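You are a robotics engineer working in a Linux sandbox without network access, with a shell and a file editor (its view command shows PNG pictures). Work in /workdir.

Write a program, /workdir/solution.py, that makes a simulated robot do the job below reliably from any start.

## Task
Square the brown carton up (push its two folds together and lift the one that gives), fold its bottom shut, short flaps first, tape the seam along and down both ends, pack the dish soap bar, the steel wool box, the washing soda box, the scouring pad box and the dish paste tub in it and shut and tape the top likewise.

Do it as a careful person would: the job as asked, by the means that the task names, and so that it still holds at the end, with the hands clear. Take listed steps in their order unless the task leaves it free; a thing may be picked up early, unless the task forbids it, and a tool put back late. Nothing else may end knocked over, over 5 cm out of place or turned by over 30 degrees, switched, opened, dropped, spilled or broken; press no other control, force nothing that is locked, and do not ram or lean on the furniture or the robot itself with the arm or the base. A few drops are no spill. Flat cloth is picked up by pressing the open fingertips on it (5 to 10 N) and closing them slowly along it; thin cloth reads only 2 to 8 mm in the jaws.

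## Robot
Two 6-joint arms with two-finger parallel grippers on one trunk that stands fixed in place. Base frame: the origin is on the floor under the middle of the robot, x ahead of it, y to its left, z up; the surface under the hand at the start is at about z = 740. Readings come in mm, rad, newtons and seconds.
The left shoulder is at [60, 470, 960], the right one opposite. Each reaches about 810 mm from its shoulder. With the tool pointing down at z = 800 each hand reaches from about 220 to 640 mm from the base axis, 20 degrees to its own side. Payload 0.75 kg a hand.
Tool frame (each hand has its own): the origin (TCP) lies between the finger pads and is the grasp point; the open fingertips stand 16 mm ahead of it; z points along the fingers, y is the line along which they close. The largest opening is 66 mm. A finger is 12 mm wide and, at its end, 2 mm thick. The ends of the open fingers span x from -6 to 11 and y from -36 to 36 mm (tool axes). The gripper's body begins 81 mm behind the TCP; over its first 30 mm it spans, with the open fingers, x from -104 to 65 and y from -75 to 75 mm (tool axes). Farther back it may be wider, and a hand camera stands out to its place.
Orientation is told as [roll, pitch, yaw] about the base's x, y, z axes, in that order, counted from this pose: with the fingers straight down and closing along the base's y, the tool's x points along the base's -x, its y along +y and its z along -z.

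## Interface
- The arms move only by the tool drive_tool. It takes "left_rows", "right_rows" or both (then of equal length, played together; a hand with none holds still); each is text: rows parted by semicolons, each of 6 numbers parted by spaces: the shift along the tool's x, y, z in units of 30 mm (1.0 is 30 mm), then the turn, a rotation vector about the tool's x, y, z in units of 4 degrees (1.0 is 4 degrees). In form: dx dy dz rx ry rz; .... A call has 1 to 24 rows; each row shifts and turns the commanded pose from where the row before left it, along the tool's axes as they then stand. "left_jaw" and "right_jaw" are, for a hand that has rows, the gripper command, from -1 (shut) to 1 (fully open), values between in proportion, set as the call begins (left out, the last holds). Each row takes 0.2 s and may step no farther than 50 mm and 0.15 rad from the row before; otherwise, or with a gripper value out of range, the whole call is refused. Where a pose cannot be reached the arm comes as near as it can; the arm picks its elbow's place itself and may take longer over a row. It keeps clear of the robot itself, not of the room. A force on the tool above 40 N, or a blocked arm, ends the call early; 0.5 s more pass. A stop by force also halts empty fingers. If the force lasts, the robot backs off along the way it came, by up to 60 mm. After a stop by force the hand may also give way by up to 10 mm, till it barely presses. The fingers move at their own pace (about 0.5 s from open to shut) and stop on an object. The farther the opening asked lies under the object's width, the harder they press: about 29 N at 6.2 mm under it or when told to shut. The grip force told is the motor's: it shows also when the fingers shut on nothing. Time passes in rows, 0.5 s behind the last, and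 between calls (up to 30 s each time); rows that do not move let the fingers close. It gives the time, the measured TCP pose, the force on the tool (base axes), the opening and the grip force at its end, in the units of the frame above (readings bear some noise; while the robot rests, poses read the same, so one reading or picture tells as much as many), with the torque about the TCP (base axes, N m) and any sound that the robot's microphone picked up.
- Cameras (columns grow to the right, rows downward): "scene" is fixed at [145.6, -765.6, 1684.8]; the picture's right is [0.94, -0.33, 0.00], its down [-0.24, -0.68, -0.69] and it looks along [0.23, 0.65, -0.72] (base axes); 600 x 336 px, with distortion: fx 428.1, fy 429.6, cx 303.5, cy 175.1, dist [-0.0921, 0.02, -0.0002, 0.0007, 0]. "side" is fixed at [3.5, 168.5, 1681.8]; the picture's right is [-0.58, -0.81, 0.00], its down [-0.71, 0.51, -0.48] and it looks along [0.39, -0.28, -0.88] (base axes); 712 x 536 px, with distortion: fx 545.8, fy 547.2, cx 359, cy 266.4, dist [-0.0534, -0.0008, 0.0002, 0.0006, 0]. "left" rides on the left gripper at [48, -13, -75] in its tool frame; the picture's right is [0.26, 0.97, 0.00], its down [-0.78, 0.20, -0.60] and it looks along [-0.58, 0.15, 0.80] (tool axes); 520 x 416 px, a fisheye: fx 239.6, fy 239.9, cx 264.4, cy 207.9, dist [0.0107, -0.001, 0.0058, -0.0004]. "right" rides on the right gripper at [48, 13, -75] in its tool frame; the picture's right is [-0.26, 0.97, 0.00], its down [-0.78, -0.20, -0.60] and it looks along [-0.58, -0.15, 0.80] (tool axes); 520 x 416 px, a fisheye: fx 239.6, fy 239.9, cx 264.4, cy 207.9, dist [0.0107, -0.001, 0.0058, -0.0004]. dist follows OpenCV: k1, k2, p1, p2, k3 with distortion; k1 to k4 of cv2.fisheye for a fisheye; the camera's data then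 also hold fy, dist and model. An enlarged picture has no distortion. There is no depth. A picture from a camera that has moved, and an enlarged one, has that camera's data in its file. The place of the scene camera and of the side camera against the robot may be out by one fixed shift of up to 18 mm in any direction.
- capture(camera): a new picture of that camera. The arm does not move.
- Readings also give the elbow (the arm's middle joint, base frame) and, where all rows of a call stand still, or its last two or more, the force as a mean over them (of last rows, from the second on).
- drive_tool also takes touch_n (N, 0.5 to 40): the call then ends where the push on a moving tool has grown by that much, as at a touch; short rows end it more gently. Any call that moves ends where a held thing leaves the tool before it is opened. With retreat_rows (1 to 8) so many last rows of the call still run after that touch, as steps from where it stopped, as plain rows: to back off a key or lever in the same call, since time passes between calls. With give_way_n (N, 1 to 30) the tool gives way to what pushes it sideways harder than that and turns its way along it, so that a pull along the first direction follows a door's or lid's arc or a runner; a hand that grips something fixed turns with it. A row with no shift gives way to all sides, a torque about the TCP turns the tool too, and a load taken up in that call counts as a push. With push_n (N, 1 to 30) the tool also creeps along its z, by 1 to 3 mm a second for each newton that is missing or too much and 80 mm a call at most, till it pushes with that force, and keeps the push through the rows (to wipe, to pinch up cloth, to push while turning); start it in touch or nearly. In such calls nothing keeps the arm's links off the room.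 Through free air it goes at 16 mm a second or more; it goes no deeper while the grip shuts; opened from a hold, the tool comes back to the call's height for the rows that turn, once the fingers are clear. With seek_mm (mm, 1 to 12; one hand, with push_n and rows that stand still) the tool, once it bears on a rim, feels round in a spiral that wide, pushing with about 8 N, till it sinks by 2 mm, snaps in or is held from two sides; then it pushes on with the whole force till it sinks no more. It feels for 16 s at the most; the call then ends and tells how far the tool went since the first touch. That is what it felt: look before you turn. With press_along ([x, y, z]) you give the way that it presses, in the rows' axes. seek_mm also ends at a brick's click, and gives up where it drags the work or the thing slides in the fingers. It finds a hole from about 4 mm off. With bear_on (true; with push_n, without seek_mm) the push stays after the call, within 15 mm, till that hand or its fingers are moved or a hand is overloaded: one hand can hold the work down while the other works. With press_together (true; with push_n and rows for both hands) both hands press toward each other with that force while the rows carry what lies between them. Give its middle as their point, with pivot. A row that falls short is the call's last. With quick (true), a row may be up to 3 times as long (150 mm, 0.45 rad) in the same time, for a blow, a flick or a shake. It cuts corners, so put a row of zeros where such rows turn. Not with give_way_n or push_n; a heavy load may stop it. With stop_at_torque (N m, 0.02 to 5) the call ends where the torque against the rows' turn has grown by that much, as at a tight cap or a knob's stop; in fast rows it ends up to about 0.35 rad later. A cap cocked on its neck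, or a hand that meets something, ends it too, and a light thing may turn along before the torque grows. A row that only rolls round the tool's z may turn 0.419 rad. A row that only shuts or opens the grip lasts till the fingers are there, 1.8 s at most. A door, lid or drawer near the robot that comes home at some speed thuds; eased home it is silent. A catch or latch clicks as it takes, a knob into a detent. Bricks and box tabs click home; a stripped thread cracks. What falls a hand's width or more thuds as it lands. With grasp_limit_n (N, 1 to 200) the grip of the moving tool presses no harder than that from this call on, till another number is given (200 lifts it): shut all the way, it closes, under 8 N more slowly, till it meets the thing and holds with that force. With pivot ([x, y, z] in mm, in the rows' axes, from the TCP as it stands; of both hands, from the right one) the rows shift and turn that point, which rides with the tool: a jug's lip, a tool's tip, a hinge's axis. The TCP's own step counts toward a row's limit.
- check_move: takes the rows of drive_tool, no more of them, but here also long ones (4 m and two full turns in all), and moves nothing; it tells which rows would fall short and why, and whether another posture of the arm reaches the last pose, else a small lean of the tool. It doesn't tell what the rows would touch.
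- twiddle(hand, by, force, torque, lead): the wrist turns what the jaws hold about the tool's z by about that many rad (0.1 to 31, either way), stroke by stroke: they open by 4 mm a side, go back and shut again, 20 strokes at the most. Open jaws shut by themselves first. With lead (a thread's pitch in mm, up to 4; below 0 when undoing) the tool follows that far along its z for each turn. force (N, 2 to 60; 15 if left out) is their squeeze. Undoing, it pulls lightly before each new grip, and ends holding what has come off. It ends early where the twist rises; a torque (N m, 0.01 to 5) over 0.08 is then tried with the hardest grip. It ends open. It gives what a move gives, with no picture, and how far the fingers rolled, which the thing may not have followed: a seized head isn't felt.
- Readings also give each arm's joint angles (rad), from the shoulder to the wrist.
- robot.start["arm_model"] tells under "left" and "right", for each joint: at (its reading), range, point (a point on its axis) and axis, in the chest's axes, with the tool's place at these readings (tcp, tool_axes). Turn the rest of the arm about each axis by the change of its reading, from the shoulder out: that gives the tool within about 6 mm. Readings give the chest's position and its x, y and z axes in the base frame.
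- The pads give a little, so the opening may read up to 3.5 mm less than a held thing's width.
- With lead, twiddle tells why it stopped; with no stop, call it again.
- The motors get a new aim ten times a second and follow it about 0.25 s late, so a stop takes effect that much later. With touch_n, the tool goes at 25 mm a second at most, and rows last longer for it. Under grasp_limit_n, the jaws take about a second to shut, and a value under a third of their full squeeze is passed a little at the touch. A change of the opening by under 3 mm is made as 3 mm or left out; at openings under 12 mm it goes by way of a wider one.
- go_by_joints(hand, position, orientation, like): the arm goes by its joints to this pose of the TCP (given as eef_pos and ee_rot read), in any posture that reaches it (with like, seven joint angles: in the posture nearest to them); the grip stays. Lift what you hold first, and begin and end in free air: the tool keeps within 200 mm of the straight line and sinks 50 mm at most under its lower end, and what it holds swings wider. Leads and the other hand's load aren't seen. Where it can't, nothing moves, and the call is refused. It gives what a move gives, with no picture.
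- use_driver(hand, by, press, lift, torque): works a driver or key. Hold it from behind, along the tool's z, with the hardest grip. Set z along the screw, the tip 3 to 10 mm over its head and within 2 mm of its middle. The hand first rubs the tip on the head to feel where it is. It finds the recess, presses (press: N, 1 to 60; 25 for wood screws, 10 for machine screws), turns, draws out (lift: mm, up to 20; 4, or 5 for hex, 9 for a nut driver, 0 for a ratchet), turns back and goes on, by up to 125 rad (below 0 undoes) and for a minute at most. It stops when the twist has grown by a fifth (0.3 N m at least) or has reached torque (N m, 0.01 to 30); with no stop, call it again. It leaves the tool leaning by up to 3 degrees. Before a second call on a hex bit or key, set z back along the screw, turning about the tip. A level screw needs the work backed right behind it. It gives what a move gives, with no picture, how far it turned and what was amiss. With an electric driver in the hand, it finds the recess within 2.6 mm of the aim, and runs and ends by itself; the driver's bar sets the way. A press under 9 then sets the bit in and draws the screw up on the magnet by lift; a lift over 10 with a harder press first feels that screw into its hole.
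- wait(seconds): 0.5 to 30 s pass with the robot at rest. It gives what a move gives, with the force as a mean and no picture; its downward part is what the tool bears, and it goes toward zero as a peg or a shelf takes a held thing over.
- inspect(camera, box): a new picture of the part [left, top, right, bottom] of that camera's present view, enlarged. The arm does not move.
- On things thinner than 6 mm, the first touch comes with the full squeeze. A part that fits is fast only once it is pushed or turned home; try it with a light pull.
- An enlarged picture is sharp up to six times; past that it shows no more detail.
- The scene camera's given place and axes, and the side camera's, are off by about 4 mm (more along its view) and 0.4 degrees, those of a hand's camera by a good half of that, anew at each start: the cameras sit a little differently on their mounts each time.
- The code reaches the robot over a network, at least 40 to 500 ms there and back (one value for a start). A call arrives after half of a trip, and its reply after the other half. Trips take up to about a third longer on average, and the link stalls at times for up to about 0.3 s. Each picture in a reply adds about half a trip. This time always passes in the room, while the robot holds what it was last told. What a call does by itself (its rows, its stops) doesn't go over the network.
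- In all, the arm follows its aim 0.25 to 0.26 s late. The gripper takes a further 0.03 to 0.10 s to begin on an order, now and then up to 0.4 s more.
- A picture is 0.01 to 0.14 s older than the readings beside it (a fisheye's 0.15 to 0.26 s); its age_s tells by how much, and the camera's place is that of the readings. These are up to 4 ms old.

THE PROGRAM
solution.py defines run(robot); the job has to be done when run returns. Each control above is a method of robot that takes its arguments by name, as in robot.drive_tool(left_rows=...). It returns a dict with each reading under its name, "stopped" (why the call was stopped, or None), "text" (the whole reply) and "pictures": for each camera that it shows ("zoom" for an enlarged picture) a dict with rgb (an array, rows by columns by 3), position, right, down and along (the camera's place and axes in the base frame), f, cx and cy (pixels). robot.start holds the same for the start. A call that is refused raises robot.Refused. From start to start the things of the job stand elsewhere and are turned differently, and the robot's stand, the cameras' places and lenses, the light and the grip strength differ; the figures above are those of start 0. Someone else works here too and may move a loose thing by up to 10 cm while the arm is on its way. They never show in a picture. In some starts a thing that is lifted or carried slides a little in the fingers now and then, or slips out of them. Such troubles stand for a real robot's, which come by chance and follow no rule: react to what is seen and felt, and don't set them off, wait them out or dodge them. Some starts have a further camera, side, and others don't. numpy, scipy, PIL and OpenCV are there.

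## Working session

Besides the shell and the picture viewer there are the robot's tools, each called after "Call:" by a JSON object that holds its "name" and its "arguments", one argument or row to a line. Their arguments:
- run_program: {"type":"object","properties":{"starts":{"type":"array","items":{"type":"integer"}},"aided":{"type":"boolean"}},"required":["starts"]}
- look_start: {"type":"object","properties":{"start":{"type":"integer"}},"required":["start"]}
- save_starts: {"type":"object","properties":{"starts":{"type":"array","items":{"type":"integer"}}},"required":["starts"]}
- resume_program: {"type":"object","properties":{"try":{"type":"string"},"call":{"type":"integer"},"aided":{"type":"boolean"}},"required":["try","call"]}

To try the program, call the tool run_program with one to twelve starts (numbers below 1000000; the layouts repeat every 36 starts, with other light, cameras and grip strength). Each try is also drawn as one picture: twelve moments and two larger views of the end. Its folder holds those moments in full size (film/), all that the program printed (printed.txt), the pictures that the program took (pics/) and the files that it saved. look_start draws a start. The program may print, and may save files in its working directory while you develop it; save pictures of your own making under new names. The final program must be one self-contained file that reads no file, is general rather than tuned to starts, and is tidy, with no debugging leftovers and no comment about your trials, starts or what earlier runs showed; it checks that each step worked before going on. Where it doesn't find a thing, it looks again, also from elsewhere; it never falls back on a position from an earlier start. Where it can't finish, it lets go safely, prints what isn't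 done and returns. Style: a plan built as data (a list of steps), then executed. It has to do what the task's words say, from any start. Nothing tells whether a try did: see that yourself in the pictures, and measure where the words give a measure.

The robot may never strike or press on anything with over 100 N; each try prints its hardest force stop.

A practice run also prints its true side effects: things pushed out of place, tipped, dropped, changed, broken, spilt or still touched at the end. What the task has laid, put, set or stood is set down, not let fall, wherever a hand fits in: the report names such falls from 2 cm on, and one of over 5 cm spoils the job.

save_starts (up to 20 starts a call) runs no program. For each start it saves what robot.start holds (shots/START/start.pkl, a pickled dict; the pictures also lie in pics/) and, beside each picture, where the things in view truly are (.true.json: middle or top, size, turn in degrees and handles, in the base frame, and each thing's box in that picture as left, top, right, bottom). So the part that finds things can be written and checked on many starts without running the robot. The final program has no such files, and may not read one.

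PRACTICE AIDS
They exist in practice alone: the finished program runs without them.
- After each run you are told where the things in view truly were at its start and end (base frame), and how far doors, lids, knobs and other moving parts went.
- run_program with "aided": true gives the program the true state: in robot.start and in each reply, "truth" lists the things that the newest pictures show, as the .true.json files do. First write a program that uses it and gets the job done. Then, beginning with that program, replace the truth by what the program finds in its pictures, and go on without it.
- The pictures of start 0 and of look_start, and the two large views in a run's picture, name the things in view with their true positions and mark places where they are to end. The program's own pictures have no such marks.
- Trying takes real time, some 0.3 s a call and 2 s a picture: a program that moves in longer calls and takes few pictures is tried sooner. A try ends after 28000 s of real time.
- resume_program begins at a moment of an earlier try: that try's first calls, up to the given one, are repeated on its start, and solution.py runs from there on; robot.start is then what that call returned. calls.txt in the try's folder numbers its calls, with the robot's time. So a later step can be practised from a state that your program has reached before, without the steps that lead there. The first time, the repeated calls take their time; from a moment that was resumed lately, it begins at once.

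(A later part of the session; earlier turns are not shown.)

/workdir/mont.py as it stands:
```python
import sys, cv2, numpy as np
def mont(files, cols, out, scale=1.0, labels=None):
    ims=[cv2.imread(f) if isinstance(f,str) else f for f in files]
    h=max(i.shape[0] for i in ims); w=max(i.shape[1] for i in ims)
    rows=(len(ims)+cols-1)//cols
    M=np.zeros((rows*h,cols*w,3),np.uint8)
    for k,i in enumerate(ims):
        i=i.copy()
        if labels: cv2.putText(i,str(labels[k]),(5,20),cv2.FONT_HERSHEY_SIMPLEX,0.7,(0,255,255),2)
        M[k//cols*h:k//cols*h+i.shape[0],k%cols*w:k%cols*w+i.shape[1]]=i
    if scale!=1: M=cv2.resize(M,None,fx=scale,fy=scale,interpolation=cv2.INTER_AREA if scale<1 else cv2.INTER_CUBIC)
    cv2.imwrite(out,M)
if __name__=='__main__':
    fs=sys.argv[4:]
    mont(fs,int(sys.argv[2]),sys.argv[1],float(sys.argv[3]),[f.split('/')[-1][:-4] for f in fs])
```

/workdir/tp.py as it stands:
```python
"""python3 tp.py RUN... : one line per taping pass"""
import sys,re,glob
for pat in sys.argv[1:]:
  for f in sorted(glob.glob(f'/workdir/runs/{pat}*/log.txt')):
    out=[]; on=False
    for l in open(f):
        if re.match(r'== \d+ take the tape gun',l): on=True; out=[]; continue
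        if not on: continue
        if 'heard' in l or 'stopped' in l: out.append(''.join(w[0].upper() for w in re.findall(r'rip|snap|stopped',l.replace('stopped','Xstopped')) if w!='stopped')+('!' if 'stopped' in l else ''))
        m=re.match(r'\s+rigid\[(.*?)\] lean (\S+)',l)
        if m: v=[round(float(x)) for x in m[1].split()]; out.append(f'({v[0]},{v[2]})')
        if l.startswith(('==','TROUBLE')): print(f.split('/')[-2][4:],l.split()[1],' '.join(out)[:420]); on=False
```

```bash
cd /workdir; grep TROUBLE runs/076*/log.txt | cut -c1-220; python3 tp.py 076 2>&1 | head -60
```

```text
runs/076_start1050/log.txt:TROUBLE in 15 pack the scouring pad box at the right end : a move was stopped: stopped in row 6 (right hand): the held thing left the tool; the commanded pose is now the measured one call 391 t
runs/076_start1050/log.txt:TROUBLE in 24 tape the top : no tape comes off the roll call 627 t=1150
runs/076_start1050/log.txt:TROUBLE in 25 lay the tape gun down after the top : a move was stopped: stopped in row 16 (right hand): the held thing left the tool; the commanded pose is now the measured one call 729 t=1341
runs/076_start1050/log.txt:TROUBLE in 27 put the tape gun back : the tape gun was not found call 761 t=1391
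runs/076_start1050/log.txt:TROUBLE in 27 put the tape gun back : the tape gun was not found call 771 t=1404
runs/076_start1050/log.txt:TROUBLE in 27 put the tape gun back : the tape gun was not found call 781 t=1417
runs/076_start1127/log.txt:TROUBLE in 16 pack the washing soda box between them : the carton has been moved call 392 t=886
runs/076_start1127/log.txt:TROUBLE in 22 fold the long top flaps : a long flap does not lie flat under the finger call 572 t=1248
runs/076_start1127/log.txt:TROUBLE in 22 fold the long top flaps : a long flap does not lie flat under the finger call 587 t=1281
runs/076_start1127/log.txt:TROUBLE in 22 fold the long top flaps : the long flaps are not held down call 607 t=1324
runs/076_start1241/log.txt:TROUBLE in 8 take the tape gun for the bottom : a move was stopped: stopped in row 9 (right hand): the held thing left the tool; the commanded pose is now the measured one call 197 t=372
runs/076_start1395/log.txt:TROUBLE in 25 lay the tape gun down after the top : a move was stopped: stopped in row 17 (right hand): the held thing left the tool; the commanded pose is now the measured one call 556 t=1176
runs/076_start1395/log.txt:TROUBLE in 27 put the tape gun back : the tape gun was not found call 588 t=1234
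runs/076_start1395/log.txt:TROUBLE in 27 put the tape gun back : the tape gun was not found call 598 t=1249
runs/076_start1395/log.txt:TROUBLE in 27 put the tape gun back : the tape gun was not found call 608 t=1265
start1011 9 (-130,-64) R (-80,-46) RR (-80,-8) (-95,18) R (-38,12) RR RR (52,10) RRR (136,-7) (144,4) R (107,-20) (106,-57) S (220,-28)
start1011 24 (-128,-63) RSR (-85,-48) RRR (-82,-3) (-96,23) R (-39,13) RR R (45,11) RRR (132,-4) (146,4) R (108,-16) RSR (107,-57) R S (218,-26)
start1050 9 (-131,-63) R (-78,-42) RR (-72,-2) (-98,24) R (-40,12) RR RR (47,9) RR R (132,-13) (140,0) R (106,-18) (106,-56) S (221,-24)
start1050 in (-126,-68) RSR (-79,-44) (-75,-4) (-97,25) (-43,10) (-93,19) (-47,8) (-93,18) (-47,5)
start1050 24 (-127,-67) RSR (-80,-44) RR (-78,-4) (-101,30) RR (-38,12) RR RR (45,9) RR R (132,-5) (143,-6) R (104,4) RSR (103,-44) R (102,-53) S (203,-7)
start1087 9 (-130,-64) R (-83,-44) RRR (-76,-3) (-96,23) R (-40,12) RR RR (50,11) RR (136,-10) (143,2) R (110,-19) R (108,-61) S (221,-25)
start1087 24 (-131,-67) RSR (-85,-46) RR (-85,-12) (-93,20) R (-42,13) RR R (41,12) R R (132,-11) (142,-3) R (108,-16) RSR (107,-60) R S (218,-22)
start1127 9 (-130,-62) R (-83,-49) RR (-82,-11) (-96,20) RR (-34,11) R RR (50,10) R R (134,-12) (139,2) R (109,-16) R (108,-60) S (222,-23)
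start1164 9 (-129,-75) R (-82,-41) RR (-70,4) (-98,29) R (-40,9) RR R (52,8) RR R (137,-13) (146,-1) R (108,-20) R (107,-60) S (216,-29)
start1164 24 (-127,-76) RSR (-90,-40) RR (-75,10) (-100,32) R (-39,9) RR R (44,8) RR R (134,-13) (146,-2) R (106,-19) RSR (106,-58) S (215,-29)
start1204 9 (-132,-60) R (-84,-45) RRR (-78,-2) (-100,24) R (-40,11) RR RR (49,10) RR R (130,-14) (137,-4) R (110,-18) R (106,-60) S (223,-23)
start1204 24 (-134,-59) RSR (-96,-46) RR (-96,-12) (-97,21) RR (-43,13) RR R (46,12) RR R (127,-11) (137,-6) R (110,-17) (110,-53) S (222,-20)
start1283 9 (-130,-61) R (-84,-46) RRR (-79,-4) (-98,22) R (-38,13) RR R (49,11) RR R (132,-11) (140,2) R (108,-20) (107,-60) S (222,-28)
start1283 24 (-132,-63) RSR (-88,-42) RRR (-83,-1) (-98,28) R (-39,13) RR R (42,11) RR R (130,-9) (139,1) R (108,-19) SR (107,-59) R S (222,-26)
start1321 9 (-127,-77) R (-84,-39) RR (-62,9) (-99,36) RR (-42,9) RR RR (42,7) R R (137,-12) (149,3) R (108,-18) (108,-51) S (210,-29)
start1321 24 (-130,-78) RSR (-88,-40) RR (-67,12) (-96,31) R (-37,10) RR RR (47,9) RR (137,-6) (152,2) R (107,-21) RSR (106,-57) S (211,-33)
start1358 9 (-133,-61) R (-80,-49) RR (-80,-14) (-96,19) RR (-42,13) RR RR (45,10) RR R (132,-11) (137,-2) R (110,-16) (108,-62) S (222,-20)
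start1358 24 (-130,-60) RSR (-86,-49) RR (-86,-14) (-99,22) R (-38,13) RR R (43,12) R R (129,-9) (137,-3) R (110,-12) RSR (109,-55) R S (221,-20)
start1395 9 (-132,-61) R (-82,-49) RR (-81,-14) (-99,22) RR (-44,13) RR R (51,11) RR R (131,-6) (141,3) R (108,-21) (107,-57) S (221,-28)
start1395 24 (-131,-65) R (-79,-51) SRRR (-79,-16) R (-95,20) R (-40,14) RR R (47,12) R R (130,-10) (137,-4) R (110,-12) RSR (108,-57) S (220,-18)
start1432 9 (-131,-60) R (-85,-46) RR (-80,-3) (-98,24) R (-38,12) RR R (47,10) RR R (132,-12) (138,0) R (111,-18) R (109,-62) S (223,-26)
start1432 24 (-128,-60) RSR (-90,-45) RR (-85,-1) (-99,26) R (-39,13) RR R (45,12) RR R (131,-7) (141,1) R (110,-16) RSR (108,-60) R S (218,-25)
```

```bash
cd /workdir && sed -n '/== 26/,$p' runs/076_start1050/log.txt | cut -c1-260 | head -70; echo ------; sed -n '/== 26/,$p' runs/076_start1395/log.txt | cut -c1-260 | head -60
```

```text
== 26 see the top taped without gaps done at call 754 t=1380
   eyes #756 fit: [585.82, -19.73, 73.97] 0.0 0
   eyes #756 fit: [566.57, 47.58, 34.33] 0.11 10
   eyes #761 fit: [573.31, 55.45, 61.02] 0.07 14
   eyes #761 fit: [547.17, 32.2, 66.34] 0.13 25
TROUBLE in 27 put the tape gun back : the tape gun was not found call 761 t=1391
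#762 trouble: Lb=90 Kt=90 Ft=90 Lt=90 Rt=90 box[347.   10.5 792. ] 140
Could not put the tape gun back: the tape gun was not found
   eyes #764 fit: [350.62, 12.02, 139.87, 85.65, 90.0, 89.53, 90.33, 86.99, 0.0, 0.0] 0.98 353
   eyes #766 fit: [585.82, -19.73, 73.97] 0.0 0
   eyes #766 fit: [568.72, 48.36, 33.0] 0.16 14
   eyes #771 fit: [574.93, 56.6, 61.04] 0.07 13
   eyes #771 fit: [548.1, 32.3, 66.31] 0.13 25
TROUBLE in 27 put the tape gun back : the tape gun was not found call 771 t=1404
#772 trouble: Lb=90 Kt=90 Ft=90 Lt=90 Rt=90 box[347.   10.5 792. ] 140
Could not put the tape gun back: the tape gun was not found
   eyes #774 fit: [350.68, 12.03, 139.81, 85.03, 90.0, 88.99, 90.45, 87.01, 0.0, 0.0] 0.98 351
   eyes #776 fit: [585.82, -19.73, 73.97] 0.0 0
   eyes #776 fit: [573.06, 45.17, 28.59] 0.13 12
   eyes #781 fit: [594.48, 49.11, 53.87] 0.04 9
   eyes #781 fit: [547.1, 32.68, 66.4] 0.13 25
TROUBLE in 27 put the tape gun back : the tape gun was not found call 781 t=1417
#782 trouble: Lb=90 Kt=90 Ft=90 Lt=90 Rt=90 box[347.   10.5 792. ] 140
Could not put the tape gun back: the tape gun was not found
undone: ['put the tape gun back']
------
== 26 see the top taped without gaps done at call 581 t=1221
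   eyes #583 fit: [581.7, -28.59, 73.8] 0.0 0
   eyes #583 fit: [469.34, -140.95, 101.8] 0.0 0
   eyes #588 fit: [581.8, -6.4, 52.65] 0.04 8
   eyes #588 fit: [522.83, -64.65, 60.48] 0.11 14
TROUBLE in 27 put the tape gun back : the tape gun was not found call 588 t=1234
#589 trouble: Lb=90 Kt=90 Ft=90 Lt=90 Rt=90 box[346.  16. 792.] 136
Could not put the tape gun back: the tape gun was not found
   eyes #591 fit: [344.75, 13.47, 135.49, 84.05, 89.08, 88.05, 89.98, 87.26, 0.0, 0.0] 0.98 357
   eyes #593 fit: [581.7, -28.59, 73.8] 0.0 0
   eyes #593 fit: [469.34, -140.95, 101.8] 0.0 0
   eyes #598 fit: [581.95, -6.0, 52.71] 0.04 8
   eyes #598 fit: [522.59, -64.39, 60.75] 0.12 15
TROUBLE in 27 put the tape gun back : the tape gun was not found call 598 t=1249
#599 trouble: Lb=90 Kt=90 Ft=90 Lt=90 Rt=90 box[346.  16. 792.] 136
Could not put the tape gun back: the tape gun was not found
   eyes #601 fit: [344.75, 13.59, 135.49, 83.84, 88.62, 86.42, 89.98, 87.32, 0.0, 0.0] 0.97 356
   eyes #603 fit: [581.7, -28.59, 73.8] 0.0 0
   eyes #603 fit: [469.34, -140.95, 101.8] 0.0 0
   eyes #608 fit: [581.42, -2.39, 53.53] 0.04 7
   eyes #608 fit: [522.11, -64.69, 60.98] 0.13 15
TROUBLE in 27 put the tape gun back : the tape gun was not found call 608 t=1265
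#609 trouble: Lb=90 Kt=90 Ft=90 Lt=90 Rt=90 box[346.  16. 792.] 136
Could not put the tape gun back: the tape gun was not found
undone: ['put the tape gun back']
```

```bash
cd /workdir && grep -h "left the tool" runs/07[0-6]*/log.txt | grep TROUBLE | cut -c1-200; grep -l "left the tool" runs/07[0-6]*/log.txt; echo; sed -n '/== 24/,/== 26/p' runs/076_start1050/log.txt | cut -c1-300 | head -30; echo ------; sed -n '/== 24/,/== 26/p' runs/076_start1395/log.txt | cut -c1-300 | head -30; echo -----;  sed -n '/== 7/,$p' runs/076_start1241/log.txt | cut -c1-300 | head -60
```

```text
TROUBLE in 15 pack the scouring pad box at the right end : a move was stopped: stopped in row 5 (right hand): the held thing left the tool; the commanded pose is now the measured one call 331 t=704
TROUBLE in 15 pack the scouring pad box at the right end : a move was stopped: stopped in row 6 (right hand): the held thing left the tool; the commanded pose is now the measured one call 391 t=748
TROUBLE in 25 lay the tape gun down after the top : a move was stopped: stopped in row 16 (right hand): the held thing left the tool; the commanded pose is now the measured one call 729 t=1341
TROUBLE in 8 take the tape gun for the bottom : a move was stopped: stopped in row 9 (right hand): the held thing left the tool; the commanded pose is now the measured one call 197 t=372
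TROUBLE in 25 lay the tape gun down after the top : a move was stopped: stopped in row 17 (right hand): the held thing left the tool; the commanded pose is now the measured one call 556 t=1176
runs/071_start32/log.txt
runs/073_start904/log.txt
runs/076_start1050/log.txt
runs/076_start1241/log.txt
runs/076_start1395/log.txt

== 24 tape the top done at call 728 t=1337
  [729] stopped in row 16 (right hand): the held thing left the tool; the commanded pose is now the measured one
TROUBLE in 25 lay the tape gun down after the top : a move was stopped: stopped in row 16 (right hand): the held thing left the tool; the commanded pose is now the measured one call 729 t=1341
#730 trouble: l[ 335.5  265.  1080.9] d[0. 0. 0.] F[-2.  1. -2.] w66 r[ 618.4  -52.2 1031.6] d[0. 0. 0.] F[-6. -3. -2.] w0 Rb=90 Kt=90 Ft=90 Lt=90 Rt=90 box[347.   10.5 792. ] 140
Could not lay the tape gun down after the top: a move was stopped: stopped in row 16 (right hand): the held thing left the tool; the commanded pose is now the measured one
   eyes #740 fit: [585.82, -19.73, 73.97] 0.0 0
   eyes #740 fit: [566.95, 47.3, 33.66] 0.12 11
   eyes #745 fit: [575.29, 56.35, 60.77] 0.07 14
   eyes #745 fit: [547.8, 32.77, 66.41] 0.13 25
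   eyes #747 fit: [350.79, 12.01, 139.86, 89.67, 90.0, 89.67, 90.11, 86.94, 0.0, 0.0] 0.98 360
== 25 lay the tape gun down after the top done at call 747 t=1372
   eyes #749 fit: [350.81, 12.02, 139.85, 88.57, 90.0, 89.58, 90.08, 86.93, 0.0, 0.0] 0.98 358
   eyes #754 tape: [0.57, 0.49, 0.49]
   eyes #754 tape: [0.71, 0.68, 0.82]
   eyes #754 tape: [0.63, 0.52, 0.52, 0.52, 0.52, 0.52, 0.54, 0.54, 0.53, 0.52]
== 26 see the top taped without gaps done at call 754 t=1380
------
== 24 tape the top done at call 555 t=1171
  [556] stopped in row 17 (right hand): the held thing left the tool; the commanded pose is now the measured one
TROUBLE in 25 lay the tape gun down after the top : a move was stopped: stopped in row 17 (right hand): the held thing left the tool; the commanded pose is now the measured one call 556 t=1176
#557 trouble: l[ 337.5  270.1 1083.9] d[0. 0. 0.] F[-2.  0. -2.] w66 r[ 614.4  -66.5 1026. ] d[0. 0. 0.] F[-2. -2. -1.] w0 Kt=90 Ft=90 Lt=90 Rt=90 box[346.  16. 792.] 136
Could not lay the tape gun down after the top: a move was stopped: stopped in row 17 (right hand): the held thing left the tool; the commanded pose is now the measured one
   eyes #567 fit: [581.7, -28.59, 73.8] 0.0 0
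   eyes #567 fit: [469.34, -140.95, 101.8] 0.0 0
   eyes #572 fit: [581.64, -7.6, 52.42] 0.05 9
   eyes #572 fit: [523.05, -64.42, 60.6] 0.12 15
   eyes #574 fit: [344.8, 13.53, 135.45, 84.81, 89.47, 88.39, 90.01, 87.27, 0.0, 0.0] 0.98 357
== 25 lay the tape gun down after the top done at call 574 t=1210
   eyes #576 fit: [344.86, 13.45, 135.48, 84.59, 89.57, 88.55, 89.97, 87.24, 0.0, 0.0] 0.96 359
   eyes #581 tape: [0.57, 0.5, 0.51]
   eyes #581 tape: [0.29, 0.22, 0.22]
   eyes #581 tape: [0.52, 0.51, 0.52, 0.52, 0.53, 0.52, 0.55, 0.54, 0.54, 0.51]
== 26 see the top taped without gaps done at call 581 t=1221
-----
== 7 fold the long bottom flaps done at call 186 t=357
   eyes #188 fit: [631.94, -5.49, 62.31] 0.98 119
   rig 193 reached [ 0.3 -1.2  0. ]
#195 gripped: l[380.1 -23.6 911.8] d[-1.7  2.1 -2.1] F[ 2. -4.  7.] w0 r[ 603.4 -117.6  769.1] d[ 1.2 -0.2  1.1] F[-5. -3.  4.] w22 Kb=88 Fb=90 Lb=90 Rb=90 box[343.5  18.  861. ] 137
  [196] stopped in row 9 (right hand): the held thing left the tool; the commanded pose is now the measured one
TROUBLE in 8 take the tape gun for the bottom : a move was stopped: stopped in row 9 (right hand): the held thing left the tool; the commanded pose is now the measured one call 197 t=372
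#198 trouble: l[379.9 -25.4 911.3] d[-1.8  0.4 -2.5] F[-8.  8. 15.] w0 r[ 592.5 -143.   843.1] d[ 0.1 -0.   0.1] F[-1. -0.  0.] w0 Kb=88 Fb=90 Lb=90 Rb=90 box[343.5  16.5 861.5] 137
Could not take the tape gun for the bottom: a move was stopped: stopped in row 9 (right hand): the held thing left the tool; the commanded pose is now the measured one
   eyes #209 fit: [357.04, 37.74, 144.44, 89.64, 90.04, 89.62, 90.03, 89.9, 0.0, 0.0] 0.01 2
   eyes #209 fit: [397.13, 50.86, 150.74, -0.7, 0.0, 0.0, -2.17, 90.07, 0.0, 0.0] 0.02 7
   eyes #209 fit: [392.54, 47.06, 138.51, -1.89, 89.0, 0.0, 89.0, 89.9, 0.0, 0.0] 0.03 12
   eyes #209 fit: [394.48, 47.96, 137.57, -0.81, 89.0, 50.0, 89.0, 89.93, 0.0, 0.0] 0.03 15
   eyes #209 fit: [301.31, -27.94, 141.91, 50.0, 89.0, 50.0, 89.0, 90.0, 0.0, 0.0] 0.0 0
   eyes #209 fit: [356.33, 36.63, 144.44, 89.99, 90.0, 90.03, 90.03, 89.9, 0.0, 0.0] 0.01 4
   eyes #209 fit: [466.81, 157.69, 108.09, 89.64, 90.04, 89.17, 90.0, 89.76, 0.0, -0.04] 0.1 35
   eyes #209 fit: [473.82, 132.97, 112.64, 3.59, -4.14, 0.0, 0.13, 89.46, 0.0, -1.25] 0.09 43
   eyes #209 fit: [491.47, 116.09, 117.85, 0.0, 89.0, 0.71, 89.0, 89.83, 0.0, 5.6] 0.06 27
   eyes #209 fit: [504.34, 114.81, 131.81, 0.0, 89.0, 48.71, 89.0, 89.6, 0.0, 3.87] 0.21 85
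   eyes #209 fit: [505.18, 113.81, 131.77, 53.31, 89.0, 49.21, 89.0, 89.79, 0.0, 4.61] 0.2 87
   eyes #209 fit: [467.01, 158.53, 108.42, 90.05, 90.0, 89.48, 90.0, 89.79, 0.0, -0.31] 0.08 30
   eyes #219 fit: [356.57, -7.52, 143.38, 89.3, 90.04, 89.5, 90.04, 90.85, 0.0, 0.0] 0.06 48
   eyes #219 fit: [370.13, 48.1, 142.55, 4.54, 0.0, 0.0, -4.68, 90.85, 0.0, 0.0] 0.04 35
   eyes #219 fit: [382.29, 25.93, 142.91, -4.01, 89.0, -4.81, 89.01, 89.64, -2.95, 0.0] 0.07 56
   eyes #219 fit: [383.07, 28.59, 143.62, -1.97, 89.0, 53.9, 88.71, 90.74, -2.5, 0.0] 0.08 68
   eyes #219 fit: [329.45, 12.36, 144.88, 44.78, 89.0, 53.76, 89.0, 90.44, 0.0, 0.0] 0.04 27
   eyes #219 fit: [356.71, -6.95, 143.05, 89.13, 90.0, 89.93, 90.08, 90.83, 0.0, 0.0] 0.06 46
   eyes #219 fit: [460.37, 36.33, 130.76, 89.85, 90.04, 86.8, 90.21, 88.29, 0.0, 2.69] 0.08 65
   eyes #219 fit: [465.96, 96.01, 139.74, -6.57, 1.21, -5.14, 2.7, 90.22, 0.0, 2.09] 0.09 79
   eyes #219 fit: [412.93, 109.88, 160.77, 3.15, 89.0, 5.55, 89.01, 90.84, 0.0, 3.69] 0.08 62
   eyes #219 fit: [402.25, 125.33, 166.53, 0.0, 89.0, 52.91, 89.08, 89.64, 0.0, 5.2] 0.08 57
   eyes #219 fit: [402.34, 125.26, 166.5, 50.0, 89.0, 53.01, 89.09, 89.67, 0.0, 5.13] 0.08 56
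   eyes #219 fit: [457.93, 39.06, 124.04, 90.16, 90.0, 90.81, 90.0, 89.44, 0.0, 3.22] 0.1 77
Could not lay the tape gun ready for the bottom: the standing carton was not found
   eyes #221 fit: [358.33, 37.11, 145.06, 89.71, 90.04, 89.63, 90.0, 89.89, 0.0, 0.0] 0.01 2
   eyes #221 fit: [396.92, 48.19, 138.6, 3.1, 0.0, 0.0, -2.68, 90.24, 0.0, 0.0] 0.02 8
   eyes #221 fit: [398.57, 58.51, 132.25, 3.7, 89.0, 0.0, 89.0, 90.3, -1.29, 0.0] 0.05 25
   eyes #221 fit: [387.79, 49.6, 133.16, -7.22, 89.0, 49.97, 89.0, 90.07, 0.0, 0.0] 0.05 23
   eyes #221 fit: [330.31, -17.94, 130.91, 50.0, 89.0, 50.0, 89.0, 90.0, 0.0, 0.0] 0.0 0
   eyes #221 fit: [357.85, 36.2, 145.15, 90.07, 90.0, 89.98, 90.0, 89.9, 0.0, 0.0] 0.01 3
   eyes #221 fit: [499.41, 115.98, 120.3, 89.64, 90.04, 90.54, 90.0, 89.72, 0.0, 5.75] 0.08 28
   eyes #221 fit: [466.19, 147.39, 103.73, -1.39, -7.75, 0.05, -2.95, 88.36, 0.0, 6.91] 0.13 64
   eyes #221 fit: [483.58, 110.03, 103.61, -0.39, 89.0, 2.83, 89.03, 89.97, 0.0, -0.28] 0.1 45
   eyes #221 fit: [483.71, 108.87, 103.74, -0.92, 89.0, 50.43, 89.0, 89.91, 0.0, -0.13] 0.1 45
   eyes #221 fit: [492.34, 130.85, 119.11, 49.86, 89.0, 48.63, 89.0, 89.87, 0.0, 1.15] 0.05 21
   eyes #221 fit: [499.27, 116.23, 120.31, 90.0, 90.0, 90.88, 90.0, 89.73, 0.0, 5.8] 0.08 29
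   eyes #231 fit: [356.69, -9.24, 145.66, 89.64, 90.04, 89.53, 89.92, 90.68, 0.0, 0.0] 0.06 44
   eyes #231 fit: [371.02, 45.82, 143.18, 4.89, 0.0, 0.6, -3.05, 91.37, 0.0, 0.0] 0.05 40
   eyes #231 fit: [380.9, 23.39, 142.02, -3.15, 89.0, -1.74, 89.19, 88.58, -2.16, 0.0] 0.07 57
   eyes #231 fit: [382.9, 28.19, 143.56, -1.47, 89.0, 54.57, 89.02, 90.51, -2.29, 0.0] 0.08 73
   eyes #231 fit: [382.62, 34.07, 142.67, 48.83, 89.0, 50.16, 88.79, 90.85, -0.5, 0.0] 0.05 46
   eyes #231 fit: [356.87, -9.58, 145.87, 89.2, 90.0, 89.88, 89.99, 90.95, 0.0, 0.0] 0.06 45
   eyes #231 fit: [459.03, 39.49, 124.57, 89.71, 90.04, 88.04, 90.0, 89.95, 0.0, 2.15] 0.1 76
   eyes #231 fit: [466.92, 94.74, 141.31, -6.01, 1.26, -4.1, 2.43, 90.32, 0.0, 1.42] 0.08 79
   eyes #231 fit: [346.04, 149.21, 155.47, 2.24, 89.0, -6.37, 89.0, 92.25, 0.0, 0.0] 0.07 57
   eyes #231 fit: [399.29, 125.86, 166.82, 0.0, 89.0, 53.25, 89.14, 89.57, 0.0, 5.23] 0.08 58
   eyes #231 fit: [420.08, 134.99, 87.83, 53.25, 89.0, 49.76, 89.0, 90.64, 0.0, 1.98] 0.09 71
   eyes #231 fit: [459.05, 39.46, 124.57, 90.07, 90.0, 88.4, 90.0, 89.95, 0.0, 2.13] 0.1 76
Could not lay the tape gun ready for the bottom: the standing carton was not found
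   eyes #233 fit: [362.98, 37.59, 148.0, 89.64, 90.04, 89.6, 90.04, 89.91, 0.0, 0.0] 0.01 2
   eyes #233 fit: [330.54, -0.18, 128.32, -0.81, 0.0, 0.0, 0.0, 90.0, 0.0, 0.0] 0.0 0
```

```bash
cd /workdir && ls runs/076_start1050 | tail -60 | tr '\n' ' '; ls runs/076_start1050/film; ls runs/076_start1241/*.png | tr '\n' ' '
```

```text
627_n_roll_-45_4.png 628_n_trouble.png 654_n_left_folded.png 658_n_held.png 672_n_gripped.png 687_n_plumb_47.png 691_n_roll_-133_-66.png 695_n_roll_-88_-45.png 697_n_roll_-88_-10.png 699_n_roll_-95_26.png 704_n_roll_-45_12.png 708_n_roll_35_12.png 711_n_roll_108_10.png 714_n_roll_136_-12.png 719_n_roll_106_-14.png 721_n_roll_106_-59.png 723_n_roll_106_-68.png 726_n_roll_215_-20.png 730_n_trouble.png 762_n_trouble.png 772_n_trouble.png 782_n_trouble.png calls.txt film film.png log.txt pics printed.txt seen.pkl solution.py state_119.pkl state_154.pkl state_166.pkl state_178.pkl state_204.pkl state_233.pkl state_256.pkl state_292.pkl state_301.pkl state_309.pkl state_333.pkl state_345.pkl state_369.pkl state_37.pkl state_398.pkl state_430.pkl state_457.pkl state_479.pkl state_503.pkl state_522.pkl state_541.pkl state_544.pkl state_578.pkl state_603.pkl state_648.pkl state_660.pkl state_687.pkl state_728.pkl state_747.pkl state_754.pkl 00_0s.png
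01_35s.png
02_113s.png
03_158s.png
04_222s.png
05_315s.png
06_505s.png
07_696s.png
08_859s.png
09_1005s.png
10_1238s.png
11_1418s.png
runs/076_start1241/054_n_taken.png runs/076_start1241/061_n_set_down.png runs/076_start1241/083_n_squeezed.png runs/076_start1241/088_n_up.png runs/076_start1241/109_n_pinched.png runs/076_start1241/123_n_over.png runs/076_start1241/135_n_swung.png runs/076_start1241/148_n_gripped.png runs/076_start1241/163_n_turned.png runs/076_start1241/170_n_right_folded.png runs/076_start1241/180_n_left_folded.png runs/076_start1241/184_n_held.png runs/076_start1241/195_n_gripped.png runs/076_start1241/198_n_trouble.png runs/076_start1241/film.png 
```

```bash
cd /workdir && python3 mont.py v/a.png 3 0.8 runs/076_start1050/726_n_roll_215_-20.png runs/076_start1050/730_n_trouble.png runs/076_start1050/film/11_1418s.png runs/076_start1395/55[0-5]_n_roll_215_-20.png runs/076_start1395/557_n_trouble.png runs/076_start1395/film/11*.png runs/076_start1241/195_n_gripped.png runs/076_start1241/198_n_trouble.png runs/076_start1241/film/11*.png; for r in 1050 1395 1241; do grep -h "heard\|thud" runs/076_start$r/log.txt | grep -v "rip\|snap" | head; done; grep -n "left the tool" -B3 -A3 runs/071_start32/log.txt | cut -c1-250
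```

```text
211-#538 roll -45 4: l[403.4  -2.4 841.3] d[ 0.5  2.9 -3.6] F[ 1. -1.  7.] r[ 352.7   73.4 1152.2] d[-0.6  0.4  0.2] F[-1.  0.  5.] Kb=90 Fb=90 Rb=90 Kt=90 Ft=88 Lt=90 Rt=90 box[370.   45.5 792. ] 137
212-      rigid[-8.9 73.  96.7] lean 2 F[-0.7 -0.6  5.3] M[ -9.  -74.7 -56. ] w27.4
213-  [539] the left wrist leant on something, up to 11 N | hardest press of base, trunk or arm so far: 50 N
214:  [540] the left wrist leant on something, up to 17 N | heard: thud, thud, thud | hardest press of base, trunk or arm so far: 50 N | stopped in row 20 (right hand): the held thing left the tool; the commanded pose is now the measured one
215-  [541] hardest press of base, trunk or arm so far: 50 N
216-#542 roll 35 12: l[431.   45.2 841.9] d[-5.2  0.7 -2.9] F[-5.  1.  9.] r[ 371.4   41.1 1083.8] d[0.1 0.3 0.3] F[0. 2. 1.] Kb=90 Fb=90 Rb=90 Kt=90 Ft=90 Lt=90 Rt=90 box[391.  78. 792.] 145
217-      rigid[-9.8  3.  18.8] lean 12 F[-0.9  1.7  1.3] M[-5.2 -7.6  1. ] w0.0
```

View /workdir/v/a.png

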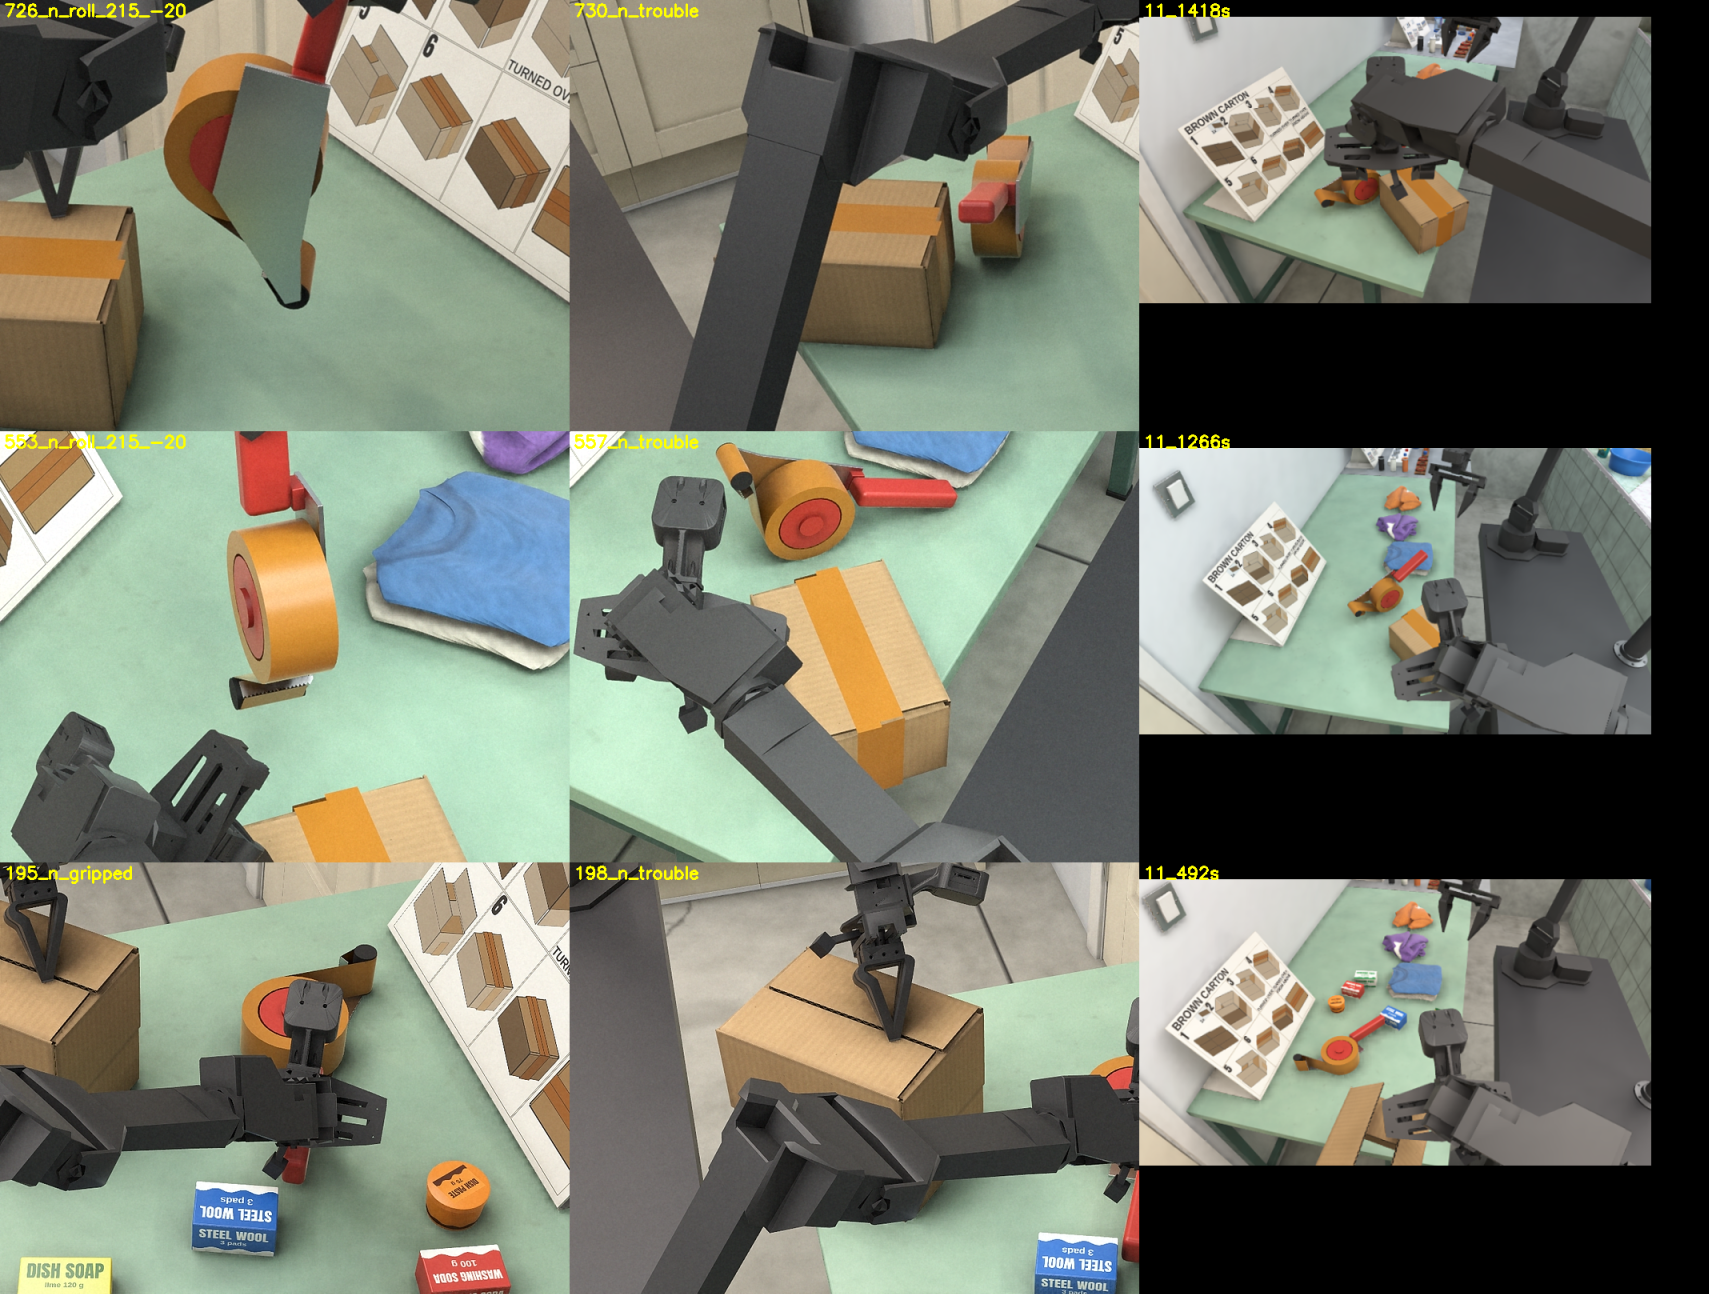

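```bash
cd /workdir && sed -n '/== 22 fold/,/== 24/p' runs/076_start1395/log.txt | cut -c1-230 | grep -v "heard" ; echo; sed -n 553,558p runs/076_start1395/calls.txt | cut -c1-400
```

```text
== 22 fold the long top flaps done at call 495 t=1048
   eyes #497 fit: [627.2, 16.91, 61.8] 0.99 118
   rig 502 reached [-0.9  0.9  0.7]
#504 gripped: l[376.5 -31.1 843. ] d[-1.5  1.8 -1.7] F[ 5. -5.  5.] w0 r[596.8 -93.1 769.5] d[0.4 1.6 1.4] F[-5. -2.  6.] w22 Kb=90 Rb=90 Kt=90 Ft=87 Lt=90 Rt=90 box[345.5  16.  792. ] 136
   eyes #512 held gun: [-0.0, -0.22, -0.0, 6.97, 1.22, -2.03] 0.62 81 [487.71, -199.84, 857.19]
   eyes #518 held gun: [-0.02, -0.29, -0.01, 5.56, 0.97, -2.32] 0.43 52 [497.14, -190.39, 856.91]
#519 plumb 47: l[376.3 -32.7 842.4] d[-1.5  0.1 -2.3] F[-7.  7. 16.] w0 r[ 435.3 -203.8 1072.1] d[-1.2 -3.1 -2.9] F[ 5.  3. -5.] w22 Kb=90 Fb=90 Kt=90 Ft=86 Lt=90 Rt=90 box[345.5  16.  792. ] 136
== 23 take the tape gun for the top done at call 519 t=1088
#523 roll -133 -66: l[376.5 -32.9 842.3] d[-1.2 -0.2 -2.3] F[-4.  4. 16.] w0 r[ 248.7  119.9 1001.9] d[-1.  -2.3  1.3] F[-0. -4. -3.] w22 Kb=90 Fb=90 Kt=90 Ft=86 Lt=90 Rt=90 box[345.5  16.  792. ] 136
      rigid[-130.6    0.5  -64.7] lean 6 F[ 2.9 -3.4 -2.7] M[-3.  -9.9  4. ] w218
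#526 roll -88 -45: l[376.7 -33.  842.4] d[-1.1 -0.3 -2.3] F[-4.  3. 15.] w0 r[ 279.    89.  1015.2] d[ 3.  -0.9 -6.1] F[-3.  6. -9.] w25 Kb=90 Fb=90 Kt=90 Ft=86 Lt=90 Rt=90 box[345.5  16.  792. ] 136
      rigid[-78.9  -3.2 -50.6] lean 3 F[-6.8  2.4 -8.6] M[ 14.2 107.3   9. ] w250
#528 roll -88 -10: l[376.6 -33.3 842.5] d[-1.2 -0.6 -2.2] F[-2.  3. 15.] w0 r[ 315.4   58.6 1049.3] d[ 4.7  0.  -5.1] F[ 1. 15. -3.] w25 Kb=90 Fb=90 Kt=90 Ft=86 Lt=90 Rt=90 box[345.5  16.  792. ] 136
      rigid[-78.8  -0.  -15.9] lean 16 F[-10.2  11.6  -2.7] M[-13.2  68.1   1. ] w250
#530 roll -95 26: l[376.7 -33.3 842.5] d[-1.1 -0.6 -2.2] F[-3.  3. 16.] w0 r[ 319.    55.4 1081.3] d[-0.7 -0.8 -6.4] F[ 6. 11. -0.] w22 Kb=90 Fb=90 Kt=90 Ft=86 Lt=90 Rt=90 box[345.5  16.  792. ] 136
      rigid[-95.2  -2.5  19.7] lean 21 F[-3.3 12.  -0.4] M[-14.5 -25.3   3. ] w218
#535 roll -45 12: l[376.8 -33.3 842.4] d[-1.  -0.6 -2.3] F[-3.  2. 16.] w0 r[ 330.1   46.4 1081.1] d[ 3.4 -0.7  2.4] F[-4. -7.  2.] w22 Kb=90 Fb=90 Kt=90 Ft=90 Lt=90 Rt=90 box[346.  16. 792.] 136
      rigid[-40.1   3.6  14.3] lean 11 F[ 1.7 -7.7  2.1] M[13.9 33.1  5. ] w218
#539 roll 35 12: l[412.5  20.3 842.6] d[ 0.3  1.9 -2.2] F[-1.  3. 14.] w0 r[ 428.2  -55.2 1070.9] d[ 4.2 -4.6  2.1] F[-1.  0.  5.] w22 Kb=90 Fb=90 Kt=90 Ft=90 Lt=90 Rt=90 box[346.  16. 792.] 136
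      rigid[47.2 -0.7 12.3] lean 24 F[-1.1 -0.5  4.7] M[ 0.4 26.9 -4. ] w218
#542 roll 108 12: l[412.6  20.2 842.6] d[ 0.4  1.8 -2.2] F[-2.  4. 15.] w0 r[ 530.8 -158.8 1020. ] d[  4.9  -9.  -12.8] F[-8. -1. -5.] w22 Kb=90 Fb=90 Kt=90 Ft=90 Lt=90 Rt=90 box[346.  16. 792.] 136
      rigid[130.2  -8.1  -9.7] lean 42 F[-5.  -6.1 -4.7] M[ -1.4 -51.6 -10. ] w221
#544 roll 136 -12: l[412.5  20.2 842.7] d[ 0.4  1.8 -2.1] F[ 0.  2. 15.] w0 r[ 607.9 -221.1  902.4] d[ 2.  -0.5  6.5] F[-13.  -0.  -1.] w22 Kb=90 Fb=90 Kt=90 Ft=90 Lt=90 Rt=90 box[346.   15.5 792. ] 136
      rigid[137.2   4.3  -3.8] lean 82 F[-9.1 -9.3 -1.2] M[ -7.3 -67.1  -9. ] w221
#548 roll 106 -14: l[412.5  20.2 842.7] d[ 0.4  1.8 -2.1] F[-1.  3. 16.] w0 r[ 584.8 -204.4  896.9] d[ 2.4 -2.5  3.3] F[18. -5. -8.] w23 Kb=90 Fb=90 Kt=90 Ft=90 Lt=90 Rt=90 box[346.   15.5 792. ] 136
      rigid[109.9   0.9 -12.3] lean 82 F[16.5  8.7 -8. ] M[ -1.1 -83.4  29. ] w234
#550 roll 106 -55: l[412.4  20.1 842.7] d[ 0.3  1.8 -2.1] F[-1.  2. 15.] w0 r[ 583.5 -201.   856.2] d[1.6 1.3 4.5] F[-7. -5.  1.] w24 Kb=90 Fb=90 Kt=90 Ft=90 Lt=90 Rt=90 box[346.   15.5 792. ] 136
      rigid[107.9   1.2 -56.8] lean 81 F[-1.4 -8.9  1.3] M[  4.6 -76.4   5. ] w235
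#553 roll 215 -20: l[412.5  20.  842.7] d[ 0.3  1.7 -2.1] F[-1.  2. 15.] w0 r[ 537.5 -163.3 1044.5] d[ 0.4 -3.8  1.9] F[ 2. -0. -8.] w24 Kb=90 Fb=90 Kt=90 Ft=90 Lt=90 Rt=90 box[346.   15.5 792. ] 136
      rigid[219.7  -2.2 -18.4] lean 20 F[ 1.4  1.3 -8.4] M[-0.1 -8.5  9. ] w235
== 24 tape the top done at call 555 t=1171

553 1166.0 s inspect
554 1168.5 s drive_tool
555 1171.3 s drive_tool
556 1176.2 s drive_tool
557 1176.5 s inspect
558 1178.2 s drive_tool
```

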